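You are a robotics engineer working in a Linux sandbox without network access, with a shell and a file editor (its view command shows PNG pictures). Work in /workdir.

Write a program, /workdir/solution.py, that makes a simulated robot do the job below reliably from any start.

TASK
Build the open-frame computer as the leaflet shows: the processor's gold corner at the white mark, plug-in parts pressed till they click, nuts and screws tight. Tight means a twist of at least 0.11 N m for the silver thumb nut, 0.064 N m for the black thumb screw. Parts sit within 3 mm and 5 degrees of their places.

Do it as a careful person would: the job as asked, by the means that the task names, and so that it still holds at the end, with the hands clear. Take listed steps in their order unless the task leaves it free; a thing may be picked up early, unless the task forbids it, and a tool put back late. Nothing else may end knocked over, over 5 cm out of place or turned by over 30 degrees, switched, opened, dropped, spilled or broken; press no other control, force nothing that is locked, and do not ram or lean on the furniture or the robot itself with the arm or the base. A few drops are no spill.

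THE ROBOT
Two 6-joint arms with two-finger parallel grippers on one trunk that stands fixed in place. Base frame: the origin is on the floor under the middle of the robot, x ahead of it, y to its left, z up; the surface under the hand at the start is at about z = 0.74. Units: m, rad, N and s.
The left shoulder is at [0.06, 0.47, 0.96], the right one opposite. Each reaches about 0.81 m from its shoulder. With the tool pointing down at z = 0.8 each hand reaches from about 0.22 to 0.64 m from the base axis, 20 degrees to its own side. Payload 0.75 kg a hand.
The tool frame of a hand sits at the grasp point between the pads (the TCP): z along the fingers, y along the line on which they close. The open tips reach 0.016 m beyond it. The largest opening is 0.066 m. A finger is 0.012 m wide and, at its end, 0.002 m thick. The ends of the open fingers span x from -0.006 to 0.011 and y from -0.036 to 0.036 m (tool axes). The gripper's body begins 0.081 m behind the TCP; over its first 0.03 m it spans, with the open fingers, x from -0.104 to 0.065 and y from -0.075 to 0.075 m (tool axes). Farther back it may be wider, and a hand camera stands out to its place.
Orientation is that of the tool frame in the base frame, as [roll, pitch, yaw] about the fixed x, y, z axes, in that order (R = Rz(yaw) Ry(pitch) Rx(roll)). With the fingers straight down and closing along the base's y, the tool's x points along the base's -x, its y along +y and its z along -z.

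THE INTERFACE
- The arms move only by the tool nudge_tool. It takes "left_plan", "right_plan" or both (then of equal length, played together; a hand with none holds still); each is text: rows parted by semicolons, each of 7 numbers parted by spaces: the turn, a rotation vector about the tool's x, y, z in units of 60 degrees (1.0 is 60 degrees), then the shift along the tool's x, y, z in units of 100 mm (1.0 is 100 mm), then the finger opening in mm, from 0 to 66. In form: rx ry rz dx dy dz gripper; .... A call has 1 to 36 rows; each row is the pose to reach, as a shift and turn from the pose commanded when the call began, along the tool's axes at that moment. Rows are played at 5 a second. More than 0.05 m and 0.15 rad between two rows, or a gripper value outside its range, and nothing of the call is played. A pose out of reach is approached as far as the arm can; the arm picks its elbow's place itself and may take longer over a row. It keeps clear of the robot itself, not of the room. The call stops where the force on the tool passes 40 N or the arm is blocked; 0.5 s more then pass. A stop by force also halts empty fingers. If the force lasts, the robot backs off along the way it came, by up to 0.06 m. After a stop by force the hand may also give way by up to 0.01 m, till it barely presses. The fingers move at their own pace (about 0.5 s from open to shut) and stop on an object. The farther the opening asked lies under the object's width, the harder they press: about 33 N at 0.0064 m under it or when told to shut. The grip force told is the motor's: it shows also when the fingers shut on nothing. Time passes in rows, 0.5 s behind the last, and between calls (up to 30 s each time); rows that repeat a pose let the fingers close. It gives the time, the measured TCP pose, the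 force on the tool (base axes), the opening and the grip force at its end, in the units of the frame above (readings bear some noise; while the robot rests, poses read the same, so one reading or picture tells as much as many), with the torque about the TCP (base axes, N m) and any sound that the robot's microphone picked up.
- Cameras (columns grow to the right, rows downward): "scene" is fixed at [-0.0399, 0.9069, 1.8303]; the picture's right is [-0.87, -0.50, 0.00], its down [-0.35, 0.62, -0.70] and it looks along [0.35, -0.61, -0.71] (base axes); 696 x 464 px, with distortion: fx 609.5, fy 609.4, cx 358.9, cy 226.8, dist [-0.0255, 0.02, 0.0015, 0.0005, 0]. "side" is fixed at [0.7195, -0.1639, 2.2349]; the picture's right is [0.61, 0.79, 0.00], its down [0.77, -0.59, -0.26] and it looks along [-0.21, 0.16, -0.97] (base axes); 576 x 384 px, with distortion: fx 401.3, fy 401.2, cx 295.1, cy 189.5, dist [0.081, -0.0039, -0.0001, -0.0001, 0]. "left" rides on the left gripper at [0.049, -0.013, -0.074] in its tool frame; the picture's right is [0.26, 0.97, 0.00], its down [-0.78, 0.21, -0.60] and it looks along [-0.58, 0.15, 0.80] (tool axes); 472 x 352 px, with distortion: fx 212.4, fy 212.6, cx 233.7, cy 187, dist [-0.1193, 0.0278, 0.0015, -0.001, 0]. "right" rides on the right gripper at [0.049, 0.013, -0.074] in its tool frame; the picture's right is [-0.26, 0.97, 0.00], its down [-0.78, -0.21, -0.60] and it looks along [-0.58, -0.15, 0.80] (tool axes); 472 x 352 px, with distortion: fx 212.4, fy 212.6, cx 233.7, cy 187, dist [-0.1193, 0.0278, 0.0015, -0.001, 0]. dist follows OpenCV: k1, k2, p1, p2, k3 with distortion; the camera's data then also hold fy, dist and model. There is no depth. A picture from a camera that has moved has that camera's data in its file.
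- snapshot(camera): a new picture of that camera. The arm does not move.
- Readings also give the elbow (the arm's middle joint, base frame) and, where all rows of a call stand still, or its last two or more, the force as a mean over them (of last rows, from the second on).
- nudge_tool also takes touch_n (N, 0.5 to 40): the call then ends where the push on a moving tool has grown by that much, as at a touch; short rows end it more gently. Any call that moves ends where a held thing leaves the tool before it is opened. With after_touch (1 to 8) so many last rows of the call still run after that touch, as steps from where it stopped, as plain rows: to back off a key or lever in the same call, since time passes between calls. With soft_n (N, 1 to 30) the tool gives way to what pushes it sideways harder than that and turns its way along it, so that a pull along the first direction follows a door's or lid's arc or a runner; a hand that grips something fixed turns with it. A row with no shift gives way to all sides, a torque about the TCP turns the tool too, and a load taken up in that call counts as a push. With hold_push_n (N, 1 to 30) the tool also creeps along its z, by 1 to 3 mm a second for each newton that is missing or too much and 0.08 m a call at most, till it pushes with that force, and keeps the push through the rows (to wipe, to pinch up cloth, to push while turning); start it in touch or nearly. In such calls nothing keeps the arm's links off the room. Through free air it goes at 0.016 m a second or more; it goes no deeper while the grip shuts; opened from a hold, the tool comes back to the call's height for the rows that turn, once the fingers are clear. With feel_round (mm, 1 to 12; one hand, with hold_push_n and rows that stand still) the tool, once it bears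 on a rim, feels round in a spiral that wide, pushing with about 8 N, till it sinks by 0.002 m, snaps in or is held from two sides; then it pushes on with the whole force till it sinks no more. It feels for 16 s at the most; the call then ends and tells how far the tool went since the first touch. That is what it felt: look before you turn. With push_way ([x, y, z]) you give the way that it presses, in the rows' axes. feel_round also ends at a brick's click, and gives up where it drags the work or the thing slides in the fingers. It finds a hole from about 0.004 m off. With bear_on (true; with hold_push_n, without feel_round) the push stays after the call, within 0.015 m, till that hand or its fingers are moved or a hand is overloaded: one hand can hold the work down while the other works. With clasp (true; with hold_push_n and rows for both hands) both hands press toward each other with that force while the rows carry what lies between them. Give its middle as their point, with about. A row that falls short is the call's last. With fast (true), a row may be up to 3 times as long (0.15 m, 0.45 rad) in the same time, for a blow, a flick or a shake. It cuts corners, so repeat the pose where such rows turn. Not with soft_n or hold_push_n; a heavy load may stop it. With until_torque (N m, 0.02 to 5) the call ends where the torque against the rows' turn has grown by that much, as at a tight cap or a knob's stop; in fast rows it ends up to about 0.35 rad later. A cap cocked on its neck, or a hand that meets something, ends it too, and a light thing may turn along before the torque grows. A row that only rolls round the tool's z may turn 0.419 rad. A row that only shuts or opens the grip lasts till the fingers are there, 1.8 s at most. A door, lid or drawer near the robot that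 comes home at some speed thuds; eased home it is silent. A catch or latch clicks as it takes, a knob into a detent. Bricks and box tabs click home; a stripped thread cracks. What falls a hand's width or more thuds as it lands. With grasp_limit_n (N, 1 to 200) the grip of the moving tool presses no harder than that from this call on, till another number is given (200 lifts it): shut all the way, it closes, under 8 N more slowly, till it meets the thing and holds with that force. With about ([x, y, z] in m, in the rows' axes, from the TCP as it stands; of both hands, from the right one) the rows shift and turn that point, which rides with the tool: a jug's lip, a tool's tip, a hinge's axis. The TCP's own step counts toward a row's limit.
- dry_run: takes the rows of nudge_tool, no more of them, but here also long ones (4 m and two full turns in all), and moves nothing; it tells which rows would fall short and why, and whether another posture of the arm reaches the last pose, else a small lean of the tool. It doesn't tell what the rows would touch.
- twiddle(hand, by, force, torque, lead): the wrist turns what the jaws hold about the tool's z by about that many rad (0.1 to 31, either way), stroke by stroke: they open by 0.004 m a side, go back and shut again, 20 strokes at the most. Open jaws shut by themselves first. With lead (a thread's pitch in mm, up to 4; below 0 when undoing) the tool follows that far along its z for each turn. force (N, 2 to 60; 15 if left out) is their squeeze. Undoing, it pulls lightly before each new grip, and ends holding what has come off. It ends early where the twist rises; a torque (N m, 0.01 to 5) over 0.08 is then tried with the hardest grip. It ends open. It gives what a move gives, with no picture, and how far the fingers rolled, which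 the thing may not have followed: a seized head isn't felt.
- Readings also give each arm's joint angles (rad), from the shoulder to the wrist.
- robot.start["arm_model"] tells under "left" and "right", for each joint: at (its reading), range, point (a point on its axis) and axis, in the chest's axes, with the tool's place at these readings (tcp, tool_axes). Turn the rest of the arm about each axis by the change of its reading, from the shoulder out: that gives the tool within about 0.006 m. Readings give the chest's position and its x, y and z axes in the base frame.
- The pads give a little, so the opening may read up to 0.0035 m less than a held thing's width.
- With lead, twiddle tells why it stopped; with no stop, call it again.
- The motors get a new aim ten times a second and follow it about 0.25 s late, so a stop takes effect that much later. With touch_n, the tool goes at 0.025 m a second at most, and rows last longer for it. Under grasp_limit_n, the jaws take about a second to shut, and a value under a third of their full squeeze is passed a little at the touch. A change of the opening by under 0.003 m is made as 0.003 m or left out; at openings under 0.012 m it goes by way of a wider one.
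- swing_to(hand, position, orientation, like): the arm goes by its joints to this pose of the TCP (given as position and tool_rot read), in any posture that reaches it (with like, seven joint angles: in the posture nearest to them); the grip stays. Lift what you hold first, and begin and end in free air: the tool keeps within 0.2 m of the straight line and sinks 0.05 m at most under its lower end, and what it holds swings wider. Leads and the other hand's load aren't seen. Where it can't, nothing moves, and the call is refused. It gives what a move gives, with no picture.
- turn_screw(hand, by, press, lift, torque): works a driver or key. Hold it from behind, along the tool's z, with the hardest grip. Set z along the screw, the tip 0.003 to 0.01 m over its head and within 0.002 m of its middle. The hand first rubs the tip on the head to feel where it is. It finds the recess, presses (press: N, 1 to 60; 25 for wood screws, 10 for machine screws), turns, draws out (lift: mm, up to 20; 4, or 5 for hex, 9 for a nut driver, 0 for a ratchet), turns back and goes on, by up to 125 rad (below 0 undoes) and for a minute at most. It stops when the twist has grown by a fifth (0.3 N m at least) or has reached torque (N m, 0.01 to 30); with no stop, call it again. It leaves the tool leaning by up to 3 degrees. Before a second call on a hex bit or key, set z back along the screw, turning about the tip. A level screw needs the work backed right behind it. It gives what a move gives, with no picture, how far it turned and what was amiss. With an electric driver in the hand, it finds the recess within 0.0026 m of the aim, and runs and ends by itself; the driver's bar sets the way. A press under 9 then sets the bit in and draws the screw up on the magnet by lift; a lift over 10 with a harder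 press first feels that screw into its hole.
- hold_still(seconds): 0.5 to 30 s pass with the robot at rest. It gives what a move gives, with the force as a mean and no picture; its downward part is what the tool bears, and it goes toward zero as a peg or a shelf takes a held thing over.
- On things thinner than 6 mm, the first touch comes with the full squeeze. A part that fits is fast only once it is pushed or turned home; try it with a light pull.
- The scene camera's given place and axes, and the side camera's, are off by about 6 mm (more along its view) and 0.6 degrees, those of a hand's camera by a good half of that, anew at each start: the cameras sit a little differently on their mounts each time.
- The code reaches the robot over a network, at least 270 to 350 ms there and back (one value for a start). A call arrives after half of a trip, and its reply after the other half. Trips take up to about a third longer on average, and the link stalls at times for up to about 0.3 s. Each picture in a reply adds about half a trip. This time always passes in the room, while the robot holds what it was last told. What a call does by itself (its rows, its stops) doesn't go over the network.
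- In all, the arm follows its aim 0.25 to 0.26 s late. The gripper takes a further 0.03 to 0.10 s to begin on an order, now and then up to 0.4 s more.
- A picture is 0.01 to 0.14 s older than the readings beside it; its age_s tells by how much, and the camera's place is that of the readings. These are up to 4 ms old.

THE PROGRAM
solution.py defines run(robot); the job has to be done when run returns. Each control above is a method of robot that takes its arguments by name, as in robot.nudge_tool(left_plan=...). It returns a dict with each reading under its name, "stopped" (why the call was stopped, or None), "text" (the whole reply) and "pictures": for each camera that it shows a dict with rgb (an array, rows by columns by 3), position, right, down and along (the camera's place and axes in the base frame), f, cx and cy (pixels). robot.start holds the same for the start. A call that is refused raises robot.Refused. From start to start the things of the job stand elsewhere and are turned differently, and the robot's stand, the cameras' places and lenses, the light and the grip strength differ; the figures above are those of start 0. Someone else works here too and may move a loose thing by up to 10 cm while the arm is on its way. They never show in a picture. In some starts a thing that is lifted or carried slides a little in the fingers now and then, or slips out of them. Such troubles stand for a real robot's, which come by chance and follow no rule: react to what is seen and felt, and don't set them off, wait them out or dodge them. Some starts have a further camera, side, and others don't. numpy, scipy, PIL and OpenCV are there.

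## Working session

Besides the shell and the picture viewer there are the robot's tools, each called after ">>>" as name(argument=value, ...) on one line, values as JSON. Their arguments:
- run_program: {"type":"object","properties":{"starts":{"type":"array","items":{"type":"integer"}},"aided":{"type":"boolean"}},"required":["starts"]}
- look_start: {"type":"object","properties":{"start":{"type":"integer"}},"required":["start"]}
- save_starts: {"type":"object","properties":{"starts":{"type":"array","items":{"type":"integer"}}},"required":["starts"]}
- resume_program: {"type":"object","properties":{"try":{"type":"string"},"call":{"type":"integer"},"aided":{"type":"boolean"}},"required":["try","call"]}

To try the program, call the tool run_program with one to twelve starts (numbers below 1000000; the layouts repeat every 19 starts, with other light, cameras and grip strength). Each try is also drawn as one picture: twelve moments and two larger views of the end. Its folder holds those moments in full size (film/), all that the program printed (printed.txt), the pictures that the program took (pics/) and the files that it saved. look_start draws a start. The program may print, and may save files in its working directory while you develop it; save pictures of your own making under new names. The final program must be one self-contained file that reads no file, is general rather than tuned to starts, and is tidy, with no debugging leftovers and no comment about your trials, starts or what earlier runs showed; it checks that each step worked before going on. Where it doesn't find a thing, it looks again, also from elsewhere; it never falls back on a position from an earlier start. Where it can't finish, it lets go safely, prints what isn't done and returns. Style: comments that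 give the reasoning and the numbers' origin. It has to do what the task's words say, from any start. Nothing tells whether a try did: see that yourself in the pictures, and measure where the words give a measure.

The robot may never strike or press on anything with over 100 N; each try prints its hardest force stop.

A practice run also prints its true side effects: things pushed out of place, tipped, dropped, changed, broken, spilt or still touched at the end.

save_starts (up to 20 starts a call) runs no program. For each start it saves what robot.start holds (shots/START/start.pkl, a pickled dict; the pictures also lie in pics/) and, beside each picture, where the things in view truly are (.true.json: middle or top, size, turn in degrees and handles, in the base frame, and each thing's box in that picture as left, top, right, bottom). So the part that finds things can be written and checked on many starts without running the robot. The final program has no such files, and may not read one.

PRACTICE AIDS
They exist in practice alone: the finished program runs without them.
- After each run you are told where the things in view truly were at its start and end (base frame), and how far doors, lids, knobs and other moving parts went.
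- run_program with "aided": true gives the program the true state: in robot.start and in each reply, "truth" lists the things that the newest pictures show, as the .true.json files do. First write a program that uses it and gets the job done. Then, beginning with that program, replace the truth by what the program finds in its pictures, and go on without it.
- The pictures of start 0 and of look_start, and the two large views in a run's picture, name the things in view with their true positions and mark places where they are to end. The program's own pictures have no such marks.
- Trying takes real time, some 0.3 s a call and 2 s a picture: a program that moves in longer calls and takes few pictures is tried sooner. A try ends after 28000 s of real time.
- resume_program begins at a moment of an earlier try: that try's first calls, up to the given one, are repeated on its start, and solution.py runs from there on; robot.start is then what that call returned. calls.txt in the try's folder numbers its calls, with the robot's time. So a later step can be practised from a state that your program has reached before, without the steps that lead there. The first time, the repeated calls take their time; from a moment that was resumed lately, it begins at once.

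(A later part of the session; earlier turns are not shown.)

```bash
cd /workdir; ls; wc -l src/*.py; ls dev; ls runs | tail -30
```

```text
dev
env.sh
pics
runs
shots
show_true.py
solution.py
src
start0
states
   294 src/a_geom.py
    16 src/b_mat.py
   207 src/c_parts.py
   356 src/d_vision.py
    61 src/e_filter.py
   183 src/f_arm.py
    83 src/g_bench.py
   202 src/h_moves.py
   216 src/i_find.py
   264 src/j_hand.py
   238 src/k_build.py
  2120 total
arm0.py
build.py
crop.py
dry.py
e1.py
e2.py
e3.py
e4.py
e5.py
fitm.py
ident.py
kin.py
logs.py
m
mock.py
old
poses.pkl
refit.py
replay.py
sagfit.py
sheet.py
show.py
small.py
t2.py
t8.py
t9.py
tie.py
tri_nut.pkl
tri_screw.pkl
triples.py
util.py
wrap.py
x1.py
x2.py
x3.py
x4.py
x5.py
012_start1
012_start14
012_start2
013_start0
013_start1
014_start10
014_start29
015_start1
015_start10
016_start10
016_start29
016_start48
017_start0
017_start1
017_start10
017_start16
017_start4
017_start7
018_start11
018_start15
018_start17
018_start18
018_start19
018_start2
018_start23
018_start35
018_start5
018_start6
018_start8
018_start9
```

```bash
cd /workdir; cat src/a_geom.py src/b_mat.py src/c_parts.py
```

```text
import collections
import contextlib
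import functools
import itertools

import cv2
import numpy as np
from scipy.ndimage import gaussian_filter1d, map_coordinates
from scipy.spatial import ConvexHull
from scipy.spatial.transform import Rotation

MM = 0.001
DEG = np.pi / 180
X, Y, Z = np.eye(3)
RANDOM = np.random.default_rng(0)
TABLE = 0.74


# ----------------------------------------------------------------------------------------------
# Poses: 4 x 4 matrices in metres. A small change of a pose is six numbers, a shift and a
# rotation vector, both in the parent's axes and about the pose's own origin.
# ----------------------------------------------------------------------------------------------

def norm(v):
    return float(np.linalg.norm(v))


def unit(v):
    return np.asarray(v, float) / norm(v)


def turn(w):
    return Rotation.from_rotvec(np.array(w, float)).as_matrix()


def turn_of(R):
    return Rotation.from_matrix(R).as_rotvec()


def spin(axis, angle):
    """Rotation matrices about a coordinate axis, for one angle or an array of them."""
    R = np.zeros(np.shape(angle) + (3, 3))
    i, j = (axis + 1) % 3, (axis + 2) % 3
    R[..., axis, axis] = 1
    R[..., i, i] = R[..., j, j] = np.cos(angle)
    R[..., j, i], R[..., i, j] = np.sin(angle), -np.sin(angle)
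    return R


def rx(degrees):
    return spin(0, degrees * DEG)


def ry(degrees):
    return spin(1, degrees * DEG)


def rz(degrees):
    return spin(2, degrees * DEG)


def pose(R=np.eye(3), p=(0, 0, 0)):
    T = np.zeros(np.broadcast_shapes(np.shape(R)[:-2], np.shape(p)[:-1]) + (4, 4))
    T[..., :3, :3], T[..., :3, 3], T[..., 3, 3] = R, p, 1
    return T


def at(x, y, z, R=np.eye(3)):
    """A pose whose place is given in millimetres."""
    return pose(R, np.array([x, y, z]) * MM)


def inv(T):
    back = T[..., :3, :3].swapaxes(-1, -2)
    return pose(back, -(back @ T[..., :3, 3:])[..., 0])


def apply(T, points):
    """One point or several, carried by one pose or by each of several."""
    turned = np.asarray(points) @ T[..., :3, :3].swapaxes(-1, -2)
    return turned + (T[..., :3, 3] if np.ndim(points) == 1 else T[..., None, :3, 3])


def moved(T, shift):
    return pose(T[..., :3, :3], T[..., :3, 3] + shift)


def turned(T, w, centre):
    """The pose after a turn about a point."""
    return pose(turn(w), centre) @ moved(T, -np.asarray(centre))


def changed(T, d):
    return pose(turn(d[..., 3:]) @ T[..., :3, :3], T[..., :3, 3] + d[..., :3])


def change(A, B):
    """The change that takes pose A to pose B."""
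    return np.r_[B[:3, 3] - A[:3, 3], turn_of(B[:3, :3] @ A[:3, :3].T)]


def lever(r):
    """Carries a small change to a point that lies r away on the same rigid body."""
    A = np.eye(6)
    A[:3, 3:] = [[0, r[2], -r[1]], [-r[2], 0, r[0]], [r[1], -r[0], 0]]
    return A


def both(R):
    return np.kron(np.eye(2), R)


def spread(shift, angle):
    """The covariance of a pose from standard deviations in mm and degrees (one or three each)."""
    return np.diag(np.r_[np.ones(3) * shift * MM, np.ones(3) * angle * DEG] ** 2)


def angle_between(a, b):
    return float(np.arccos(np.clip(unit(a) @ unit(b), -1, 1)))


def aligning(a, b):
    """The smallest rotation that takes direction a to direction b."""
    return Rotation.align_vectors([b], [a])[0].as_matrix()


# ----------------------------------------------------------------------------------------------
# Shapes: every thing is a list of convex solids, each the hull of its corners (mm) and a material.
# ----------------------------------------------------------------------------------------------

def box(material, x, y, z):
    """Each of x, y, z is a range, or a half width about zero."""
    spans = [(-s, s) if np.isscalar(s) else s for s in (x, y, z)]
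    return [(np.array(list(itertools.product(*spans)), float), material)]


def prism(material, outline, span, axis=2):
    """A convex outline in the other two axes, drawn out along one axis."""
    return [(np.array([np.insert(np.array(p, float), axis, h) for h in span for p in outline]), material)]


def rod(material, centre, radius, span, axis=2, end_radius=None, sides=16):
    """A cylinder, or with end_radius a cone."""
    a = (np.arange(sides) + 0.5) * 2 * np.pi / sides
    ring = np.c_[np.cos(a), np.sin(a)] / np.cos(np.pi / sides) ** 0.5
    radii = radius, radius if end_radius is None else end_radius
    return [(np.vstack([np.insert(ring * r + centre, axis, h, axis=1) for r, h in zip(radii, span)]), material)]


def placed(solids, *shifts):
    return [(points + shift, material) for shift in shifts for points, material in solids]


def mirrored(solids, *axes):
    for axis in axes:
        solids = solids + [(points * np.where(np.arange(3) == axis, -1, 1), m) for points, m in solids]
    return solids


def fence(material, x, y, wall, z):
    """Four walls round a pocket of these half widths."""
    return mirrored(box(material, (x, x + wall), y + wall, z), 0) + mirrored(box(material, x, (y, y + wall), z), 1)


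def thinned(points, spacing):
    return points[np.unique(np.floor(points / spacing + 0.37).astype(int), axis=0, return_index=True)[1]]


class Shape:
    """Solids prepared for ray casting, distance tests and edge tracking."""
    REACH, GRID = 30 * MM, 2.5 * MM  # of the table of distances

    def __init__(self, solids):
        self.solids, self.corners = solids, [points * MM for points, _ in solids]
        self.material = np.array([MATERIAL[m] for _, m in solids])
        self.points = np.vstack(self.corners)
        self.low = np.array([c.min(0) for c in self.corners])
        self.high = np.array([c.max(0) for c in self.corners])
        self.centre = (self.low.min(0) + self.high.max(0)) / 2
        self.radius = norm(self.high.max(0) - self.centre)
        planes, edges, skin, first = [], [], [], 0
        for k, corners in enumerate(self.corners):
            hull = ConvexHull(corners)
            eq = hull.equations
            planes.append(eq[np.unique(eq.round(5), axis=0, return_index=True)[1]])
            for i, j in zip(*np.nonzero(hull.neighbors > np.arange(len(eq))[:, None])):
                other = hull.neighbors[i, j]
                if eq[i, :3] @ eq[other, :3] < 0.9999:
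                    edges.append((*(np.delete(hull.simplices[i], j) + first), k, *eq[i, :3], *eq[other, :3]))
            skin += [(*corners[s].ravel(), *e[:3], k) for s, e in zip(hull.simplices, eq)]
            first += len(corners)
        most = max(len(p) for p in planes)
        self.planes = np.array([p[np.arange(most) % len(p)] for p in planes], np.float32)
        self.skin = np.array(skin)
        self.sample_edges(np.array(edges))

    def sample_edges(self, edges, step=1.5 * MM):
        """Points along the edges; the golden-ratio rank thins them evenly at any viewing distance."""
        ends = edges[:, :2].astype(int)
        along = self.points[ends[:, 1]] - self.points[ends[:, 0]]
        length = np.linalg.norm(along, axis=1)
        count = np.clip(np.round(length / step), 1, 200).astype(int)
        e = np.repeat(np.arange(len(edges)), count)
        share = np.concatenate([(np.arange(n) + 0.5) / n for n in count])
        point = self.points[ends[e, 0]] + along[e] * share[:, None]
        bare = self.distance(point, MM) > -0.05 * MM
        e = e[bare]
        self.edge_ends, self.edge_share, self.edge_point = ends[e], share[bare], point[bare]
        self.edge_step = (along / count[:, None])[e]
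        self.edge_faces = edges[e, 3:].reshape(-1, 2, 3)
        self.edge_solid = edges[e, 2].astype(int)
        self.edge_rank = np.arange(len(e)) * 0.618034 % 1

    def surface(self, count):
        """Random points of the outer surface: places, normals, materials and the area each stands for."""
        corners = self.skin[:, :9].reshape(-1, 3, 3)
        area = np.linalg.norm(np.cross(corners[:, 1] - corners[:, 0], corners[:, 2] - corners[:, 0]), axis=1) / 2
        k = np.searchsorted(np.cumsum(area), (np.arange(count) + 0.5) / count * area.sum())
        point = np.einsum('nk,nkd->nd', np.random.default_rng(1).dirichlet(np.ones(3), count), corners[k])
        normal = self.skin[k, 9:12]
        bare = self.distance(point + normal * 0.1 * MM, MM) > 0
        return point[bare], normal[bare], self.material[self.skin[k[bare], 12].astype(int)], area.sum() / count

    def distance(self, points, reach):
        """How far each point is outside the shape (negative inside), up to reach."""
        result = np.full(len(points), reach)
        close = np.nonzero(((points > self.low.min(0) - reach) & (points < self.high.max(0) + reach)).all(1))[0]
        if len(close):
            p = points[close].astype(np.float32)
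            near = np.ones((len(p), len(self.low)), bool)
            for a in range(3):
                near &= (p[:, a, None] > self.low[:, a] - reach) & (p[:, a, None] < self.high[:, a] + reach)
            i, k = np.nonzero(near)
            planes = self.planes[k]
            np.minimum.at(result, close[i], (np.einsum('nfd,nd->nf', planes[..., :3], p[i]) + planes[..., 3]).max(1))
        return result

    def field(self):
        """The same distances on a grid, for testing many poses at once."""
        low, high = self.low.min(0) - self.REACH, self.high.max(0) + self.REACH
        grid = max(self.GRID, self.radius / 100)
        axes = [np.arange(a, b + grid, grid, dtype=np.float32) for a, b in zip(low, high)]
        field = np.full([len(a) for a in axes], self.REACH, np.float32)
        for planes, a, b in zip(self.planes, self.low - self.REACH, self.high + self.REACH):
            window = tuple(slice(*np.searchsorted(axes[k], [a[k], b[k]])) for k in range(3))
            x, y, z = np.ix_(*(axis[w] for axis, w in zip(axes, window)))
            outside = functools.reduce(np.maximum, (p[0] * x + p[1] * y + p[3] + p[2] * z
                                                    for p in np.unique(planes, axis=0)))
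            np.minimum(field[window], outside, out=field[window])
        return field, low, grid

    def gap(self, points):
        field, low, grid = self.field
        cells = (points.reshape(-1, 3) - low) / grid
        return map_coordinates(field, cells.T, order=1, cval=self.REACH).reshape(points.shape[:-1])

    def outline(self):
        return self.points[ConvexHull(self.points).vertices]

    def samples(self):
        """Surface points as from surface, then 60 directions and which points each of them sees."""
        points, normals, materials, area = self.surface(150 if self.radius < 0.03 else 420)
        k = np.arange(60) + 0.5
        ways = spin(2, k * 2.39996) @ spin(1, np.arccos(1 - k / 30)) @ Z
        visible = np.ones((len(ways), len(points)), bool)
        for row, eye in zip(visible, self.centre + ways * 5 * self.radius):
            hit, depth, *_ = self.cast(eye, points + normals * 0.3 * MM - eye)
            row[hit[depth < 1]] = False
        return points, normals, materials, area, ways, visible

    def cloud(self, spacing):
        """Points on the corners, edges and faces, about that far apart."""
        return thinned(np.vstack([self.points, self.edge_point, self.surface(4000)[0]]), spacing)

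    def cast(self, eye, rays):
        """First hits of rays from one point: which rays hit, how far along, the solid and the normal."""
        rays = rays.astype(np.float32)
        with np.errstate(divide='ignore', invalid='ignore'):
            enter, leave = np.float32(0), np.float32(np.inf)
            for a in range(3):
                t0, t1 = ((end[:, a] - eye[a]).astype(np.float32) / rays[:, a, None] for end in (self.low, self.high))
                enter, leave = np.maximum(enter, np.minimum(t0, t1)), np.minimum(leave, np.maximum(t0, t1))
            i, k = np.nonzero(enter <= leave)
            slope = np.einsum('nfd,nd->nf', self.planes[k, :, :3], rays[i])
            t = -(self.planes[..., :3] @ eye + self.planes[..., 3]).astype(np.float32)[k] / slope
        entries = np.where(slope < 0, t, -np.inf)
        enter, leave = entries.max(1), np.where(slope >= 0, t, np.inf).min(1)
        hits = np.nonzero((enter <= leave) & (enter > 0))[0]
        hits = hits[np.lexsort((enter[hits], i[hits]))]
        hits = hits[np.unique(i[hits], return_index=True)[1]]
        return i[hits], enter[hits], k[hits], self.planes[k[hits], entries[hits].argmax(1), :3]
# Materials, as measured in the hands' pictures on faces that look up: log brightness, redness and
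# yellowness (see opponent), how much the first and the other two vary, and whether the material
# mirrors its surroundings, in which case an edge on it may go from light to dark either way.
MATERIALS = dict(
    unknown=(4.4, 0.12, 0.35, 0.6, 0.3, 1), hand=(3.4, 0.12, 0.33, 0.35, 0.09, 0), wood=(4.85, 0.23, 0.68, 0.25, 0.07, 0),
    mat=(4.35, -0.06, -0.01, 0.28, 0.06, 0), board=(4.05, -0.28, 0.19, 0.28, 0.11, 0), metal=(4.65, 0.08, 0.27, 0.4, 0.11, 1),
    white=(4.88, 0.06, 0.22, 0.33, 0.07, 0), black=(3.55, 0.08, 0.2, 0.35, 0.09, 0), grey=(4.0, 0.05, 0.17, 0.35, 0.08, 0),
    gold=(4.3, 0.35, 1.35, 0.4, 0.22, 0), blue=(4.03, -0.09, -0.35, 0.25, 0.1, 0), navy=(3.85, -0.58, -0.82, 0.3, 0.25, 0),
    red=(3.72, 1.5, 1.05, 0.3, 0.28, 0), orange=(4.5, 0.79, 1.22, 0.25, 0.2, 0), teal=(4.45, -0.7, -0.13, 0.3, 0.22, 0),
    purple=(4.05, 0.48, -0.29, 0.25, 0.18, 0), copper=(4.2, 0.7, 1.35, 0.35, 0.22, 0), fins=(4.25, 0.1, 0.27, 0.45, 0.13, 1),
    sky=(4.3, -0.25, -0.1, 0.36, 0.22, 0))
MATERIAL = {name: k for k, name in enumerate(MATERIALS)}
COLOUR, SCATTER, SHINY = np.split(np.array(list(MATERIALS.values()), np.float32), [3, 5], axis=1)
SHINY = SHINY[:, 0] > 0


# ----------------------------------------------------------------------------------------------
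# The things. Sizes (mm) are measured from close pictures. Each is drawn as it stands in the
# finished computer: x away from the robot, the cards' rail toward -y, the origin at its foot.
# ----------------------------------------------------------------------------------------------

def slot(length, inner, outer, top):
    """A white slot along y."""
    return fence('white', inner, length - 2, outer - inner, (18.7, top)) + box('grey', inner, length - 2, (18.7, 20.7))


def crosswise(solids):
    return [(points[:, [1, 0, 2]], material) for points, material in solids]


def bracket(y):
    """A card's metal end plate, and the tab on it whose screw hole lies at y."""
    return placed(box('metal', (-1.8, 18.2), (-9.5, 12.5), (104.5, 106)) + box('metal', (-1.8, 18.2), (12.5, 13.5), (8.4, 106))
                  + rod('black', (8.1, 0), 2.8, (104.4, 106.1), sides=12), (0, y, 0))


def fan_housing(sides=24):
    """A square with a round hole, cut into convex pieces."""
    a = np.arange(sides + 1) * 2 * np.pi / sides
    way = np.c_[np.cos(a), np.sin(a)]
    inner, outer = way * 43.1 + (0, 46), way / np.abs(way).max(1, keepdims=True) * 46 + (0, 46)
    return sum((prism('white', [*inner[k:k + 2], *outer[k:k + 2]], (-12.5, 12.5), axis=0) for k in range(sides)), [])


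def cradle(thickness):
    """Two posts that hold a card upright, and the bar that it stands on."""
    return (box('mat', (-7.2, -4.3), 6, (6, 43)) + box('mat', (thickness + 1, thickness + 4), 6, (6, 43))
            + box('mat', (-1, thickness), 6, (6, 19.7)))


# The frame's origin lies on the table under the middle of the processor's socket.
FRAME = Shape(
    box('metal', (-78.9, 183), (-139.8, 184.4), (0, 8.8)) + box('board', (-69.2, 173), (-101.4, 141.5), (10.4, 18.7))
    + box('grey', 23.5, 23.5, (18.7, 21.2)) + box('gold', 17.8, 17.8, (21.2, 21.4))
    + mirrored(box('white', (20.7, 23.6), (11.7, 23.6), (21.2, 24)) + box('white', (11.7, 20.7), (20.7, 23.6), (21.2, 24)), 0, 1)
    + mirrored(rod('metal', (0, 44), 5.4, (18.7, 23.6)) + rod('metal', (0, 44), 1.9, (23, 36.7), sides=12), 1)
    + prism('white', [(-39, 39), (-21.1, 39), (-39, 21.1)], (18.7, 18.9))
    + placed(rod('white', (-43.9, 30), 2.8, (18.7, 23.8), sides=12) + box('grey', (-62.7, -52.7), (25, 35.1), (18.7, 23.8)),
             *[(0, -13 * k, 0) for k in range(7)])
    + placed(box('blue', 11.1, 39.6, (18.7, 21.3))
             + mirrored(box('black', 14.4, (41.2, 43.3), (18.7, 24.7))
                        + mirrored(box('black', (11.5, 14.4), (30, 41.2), (18.7, 24.7)), 0), 1), (53, 0, 0))
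    + placed(slot(48, 2.8, 4.3, 25.8), (90, -8, 0)) + placed(slot(16.1, 2.8, 4.3, 25.8), (153, -39.8, 0))
    + placed(crosswise(slot(69.3, 2, 4.5, 24.7)) + mirrored(box('white', (67.2, 69.8), 1.2, (18.7, 33.9)), 0),
             (5, 92.2, 0), (5, 118.2, 0))
    + box('metal', (114.6, 155.1), (85.2, 125.2), (18.7, 23.3)) + box('metal', (-62, 44.9), (-102.7, -81.6), (18.7, 45.6))
    + placed(fence('black', 36.3, 4.7, 3.6, (9, 29.4)), (115, 166.1, 0))
    + box('metal', (67, 183), (-128.5, -106.7), (111.3, 123))
    + placed(box('metal', 5.7, 6.5, (9, 111.3)), (74, -117.6, 0), (176.8, -117.6, 0))
    + placed(rod('black', (0, -116.6), 2, (123, 123.1), sides=12), (98, 0, 0), (160.5, 0, 0))
    + placed(rod('white', (0, 0), 3.4, (18.7, 19.2), sides=12), *itertools.product((-62.8, 69.8, 166.7), (-69.8, 135.1), [0])))

LEFT_TRAY = Shape(
    box('mat', 150, 115, (0, 6)) + placed(box('mat', 12, 12, (6, 14)), (-115, 55, 0))
    + placed(fence('mat', 13.8, 47.6, 2.2, (6, 17.2)), (10, 50, 0)) + placed(fence('mat', 17.8, 18.5, 2, (6, 13)), (114.5, 50, 0))
    + placed(fence('mat', 36.5, 4.8, 2, (6, 26.4)), (100, -75, 0))
    + placed(mirrored(box('mat', 14.5, (41.5, 43.5), (6, 9)) + mirrored(box('mat', (12.5, 14.5), (31, 41.5), (6, 9)), 0), 1), (-55, 55, 0))
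    + placed(fence('mat', 68.8, 1.8, 1.8, (6, 15.2)), (-50, -40, 0), (-50, -88, 0)))

RIGHT_TRAY = Shape(
    box('mat', 150, 115, (0, 6)) + placed(box('mat', 11.8, 34.8, (6, 17)), (-115.8, -55, 0))
    + placed(rod('mat', (0, 0), 1.6, (6, 13.5), sides=8), (-120, 85, 0), (-120, 35, 0))
    + placed(box('mat', 16, 30, (6, 14)), (-50, 45, 0))
    + placed(cradle(12.6), (20.1, -59.8, 0), (20.1, 25.5, 0)) + placed(cradle(33.9), (90.6, -56.9, 0), (90.6, 82.8, 0)))

PROCESSOR = Shape(
    box('board', 20, 20, (0, 1.8)) + prism('gold', [(-20, 20), (-20, 10), (-10, 20)], (0.5, 1.9))
    + prism('metal', [(17.1, 17.1), (17.1, -17.1), (-17.1, -17.1), (-17.1, 10.4), (-10.4, 17.1)], (1.6, 5)))

SOCKET_FRAME = Shape(mirrored(box('red', (18.5, 27), 55, (0, 6)), 0)
                     + mirrored(box('red', 18.5, (18.5, 55), (0, 6)) + rod('black', (0, 44), 2.6, (5, 6.1), sides=12), 1))

NUT = Shape(rod('metal', (0, 0), 8.9, (4, 14)) + rod('metal', (0, 0), 5.1, (0.1, 4), end_radius=8.9)
            + rod('black', (0, 0), 2, (0, 14.1), sides=12))

SHIELD = Shape(box('gold', 11, 40, (0, 5.5)) + placed(box('gold', 1, 40, (5.5, 13)), *[(5 * k, 0, 0) for k in range(-2, 3)]))

MEMORY = Shape(box('board', 66.6, 0.8, (0, 35.3)) + box('navy', 62.1, 3.5, (9.4, 39.3)) + box('white', 51, 3.4, (39.3, 39.5)))

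COOLER = Shape(
    box('fins', 22, 46, (34, 119)) + box('grey', 22, 46, (119, 120.5)) + box('copper', 17, 17, (0, 12))
    + placed(mirrored(rod('copper', (0, 26), 3, (120.5, 122), sides=12) + rod('copper', (0, 26), 2.8, (22.6, 34), sides=8)
                      + prism('copper', [(14, 12), (15.2, 10.5), (28.8, 22.6), (23.2, 24.6)], (-2.8, 2.8), axis=0), 1),
             (-11, 0, 0), (0, 0, 0), (11, 0, 0))
    + mirrored(box('black', (-51, -12), (46.5, 49.5), (28, 63)) + box('black', (-51, -22), (36, 46.5), (28, 31))
               + box('black', (-51, -49), (39, 46.5), (31, 63)), 1))

FAN = Shape(fan_housing() + rod('white', (0, 46), 16.9, (-11.3, 12.5), axis=0) + rod('sky', (0, 46), 42, (-6.2, 2.5), axis=0))

SOUND_CARD = Shape(bracket(-76.8) + box('teal', (-2.8, -0.8), (-57.4, 47.9), (16.7, 79)) + box('gold', 0.85, 12.5, (0, 8.6))
                   + box('black', 0.8, (-63.3, 49.6), (8.6, 80.5)) + box('teal', (0.8, 12.4), (-60.6, 49.6), (13, 80.5)))

GRAPHICS_CARD = Shape(
    bracket(-108.6) + box('orange', (-3, -0.8), (-89.4, 74.6), (16.8, 104.8)) + box('black', 0.8, (-95.1, 75.5), (8.6, 106))
    + box('orange', (0.8, 33.6), (-92.2, 75.5), (12.8, 105.5)) + box('gold', 0.85, 45, (0, 8.6))
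    + rod('black', (0, 59.3), 39.9, (30, 33.7), axis=0, sides=24) + rod('orange', (0, 59.3), 15.3, (30, 33.9), axis=0))

SCREW = Shape(rod('black', (0, 0), 6.8, (13.4, 23)) + rod('black', (0, 0), 4, (9.4, 13.4), sides=12)
              + rod('metal', (0, 0), 1.9, (0.2, 9.4), sides=12))

DISK = Shape(box('purple', 35, 3.5, (0, 100)) + box('white', 27.6, 3.6, (37.2, 88.5)))

# Two bystanders that are tall enough to be in the way: an A3 sheet that leans back by 30 degrees, and a cloth.
LEAFLET = Shape(prism('white', [(0, 0), (148, 257), (152, 255), (150, 0)], (-212, 212), axis=1))
CLOTH = Shape(rod('teal', (0, 0), 105, (0, 45)) + rod('teal', (0, 0), 105, (45, 90), end_radius=60))

# In the base frame: the table, and the plate that the arms stand on with their two pedestals.
TABLE_TOP = Shape(box('wood', (200, 1050), 800, (700, 740)))
STAND = Shape(box('hand', (-50, 188), 640, (740, 832))
              + mirrored(rod('hand', (60, 470), 110, (832, 850)) + rod('hand', (60, 470), 65, (850, 990)), 1))

# The hand in its tool frame; the finger is drawn shut, on the +y side.
FINGER = ([(np.array([(-1.1, 0, 16), (9.3, 0, 16), (-1.1, 0.2, 16), (9.3, 0.2, 16), (-22.9, 6, -45), (26.5, 6, -45),
                      (20.6, 28.7, -45), (-19, 28.7, -45)]), 'hand')]
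          + rod('hand', (16.7, -51.4), 11.5, (6.1, 24.7), axis=1) + box('hand', (-23, 22), (6.5, 25), (-81, -45)))
TIP = Z * 16 * MM
PAD = box('hand', (-6, 10), (0, 3), (8, 16))
BODY = Shape(box('hand', (-20, 25), 76, (-104, -80)) + box('hand', (25, 68), 30, (-100, -70))
             + box('hand', (-32, 17), 22, (-130, -82)) + box('hand', (-110, -32), 27, (-138, -95))
             + rod('hand', (0, 0), 33, (-230, -130), sides=8))


@functools.lru_cache(maxsize=8)
def fingers(opening_mm):
    return Shape(mirrored(placed(FINGER, (0, opening_mm / 2, 0)), 1))


# hand is the hand's pose in the part's frame as it shuts, carried the same once the part is off the table.
Grip = collections.namedtuple('Grip', 'hand carried width price')


def pinch(point, across, width, way=-Z, swing=45, beyond=6, price=0.0):
    """Grips on a point (mm) that close along across, and come along way or up to swing degrees off it.

    The tips reach beyond mm past the point.
    """
    grips = []
    for angle, side in itertools.product(np.arange(-swing, swing + 1, 7.5), (1, -1)):
        y, z = side * unit(across), turn(unit(across) * angle * DEG) @ unit(way)
        hand = pose(np.c_[np.cross(y, z), y, z], np.array(point) * MM) @ at(0, 0, beyond - 16)
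        if beyond == 0:  # Then it is the corners of a leaning hand's tips that come down to the point.
            hand = moved(hand, -unit(way) * max(np.array([-6, 6]) * (hand[:3, 0] @ unit(way))) * MM)
        grips.append(Grip(hand, hand, width * MM, price + (angle / 40) ** 2))
    return grips


def all_round(grips):
    return [grip._replace(hand=hand, carried=hand) for yaw in range(0, 180, 15) for grip in grips
            for hand in [pose(rz(yaw)) @ grip.hand]]


def dangling(point, centre, across, width, ways, beyond, leans=(0,)):
    """Grips so far from the centre of mass that the part swings down under them when it is lifted.

    On a thin tab the hand may also lean out of its plane.
    """
    down = np.subtract(centre, point) * (1 - np.abs(across))
    hung = itertools.cycle(pinch(point, across, width, down, 0, beyond))
    grips = zip((grip for way in ways for grip in pinch(point, across, width, way, 45, beyond, 1.0)), hung)
    return [Grip(turned(grip.hand, grip.hand[:3, 0] * lean * DEG, np.array(point) * MM), last.hand, grip.width,
                 grip.price + (lean / 15) ** 2) for grip, last in grips for lean in leans]


class Part:
    """A kind of thing.

    rests are its own directions that may point up when it lies loose, stands those in which it
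    may be set down to change the grip, and likes the turns that leave it as it was.
    """

    def __init__(self, shape, mass=0.0, rests=(Z,), stands=(Z,), centre=None, grips=(), likes=(), round=False):
        self.shape, self.mass, self.loose, self.round = shape, mass, mass > 0, round
        self.rests, self.stands, self.grips = np.array(rests), stands, grips
        self.centre = shape.centre if centre is None else np.array(centre) * MM
        self.likes = np.array([np.eye(4), *(turned(np.eye(4), w, shape.centre) for w in likes)])

    def cloud(self):
        return self.shape.cloud(max(3 * MM, self.shape.radius / 11))


HALF_TURN = [Z * np.pi]
PARTS = {
    'frame': Part(FRAME), 'left tray': Part(LEFT_TRAY), 'right tray': Part(RIGHT_TRAY),
    'leaflet': Part(LEAFLET), 'cloth': Part(CLOTH, round=True),
    'processor': Part(PROCESSOR, 0.03, grips=pinch((0, 0, 1.4), X, 37, beyond=0) + pinch((0, 0, 1.4), Y, 37, beyond=0)),
    'socket frame': Part(SOCKET_FRAME, 0.03, grips=pinch((0, 0, 3), X, 54, beyond=4) + pinch((0, 0, 1.4), X, 54, beyond=0, price=1),
                         likes=HALF_TURN),
    'nut': Part(NUT, 0.02, (Z, X), grips=all_round(pinch((0, 0, 8.6), X, 17.4, swing=60, beyond=4)), round=True),
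    'heat shield': Part(SHIELD, 0.03, (Z, X), grips=pinch((0, 0, 8), X, 22, beyond=4), likes=HALF_TURN),
    'memory': Part(MEMORY, 0.04, (Z, Y), (), grips=pinch((0, 0, 28), Y, 7, beyond=10), likes=HALF_TURN),
    'cooler': Part(COOLER, 0.3, (unit([0.89, 0, -0.45]), Z, Y, -Y, -X, -Z, unit([0.64, 0, 0.77])), (Y, -Y, -Z, Z), (0, 0, 68),
                   pinch((0, 0, 100), X, 44, beyond=12) + pinch((0, 0, 50), X, 44, Z, 30, 12, 0.5)
                   + pinch((0, 20, 84), X, 44, -Y, 45, 12, 0.5) + pinch((0, -20, 84), X, 44, Y, 45, 12, 0.5)
                   + dangling((0, 0, 5), (0, 0, 68), Y, 34, [unit([-1, 0, 0.5])], 5)),
    'fan': Part(FAN, 0.08, (Z, X, -X), grips=pinch((0, 0, 88), X, 25, beyond=4), likes=[X * np.pi / 2 * k for k in (1, 2, 3)]),
    'sound card': Part(SOUND_CARD, 0.1, (Z, X, -X, -Y), (-Y,), (5, -10, 48), pinch((4.8, -5, 64), X, 15.2, beyond=12)
                       + dangling((8.5, -77.5, 105.2), (5, -10, 48), Z, 1.5, [X, -X], 5, (-20, 0, 20))),
    'graphics card': Part(GRAPHICS_CARD, 0.3, (X, -X, Z, -Y, unit([1, 0, 1]), unit([-1, 0, 1]), unit([-1, 0, 2])), (-Y,), (15, -10, 58),
                          pinch((15.3, -8, 85), X, 36.6, beyond=12) + pinch((15.3, -32, 82), X, 36.6, beyond=12, price=0.5)
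                          + dangling((8.5, -109.3, 105.2), (15, -10, 58), Z, 1.5, [X, -X], 5, (-20, 0, 20))),
    'screw': Part(SCREW, 0.01, (X, Z, -Z), (X,), grips=all_round(pinch((0, 0, 18), X, 14, swing=60, beyond=3)), round=True),
    'disk': Part(DISK, 0.06, (Z, Y), (), grips=pinch((0, 0, 82), Y, 7, beyond=12), likes=HALF_TURN)}
```

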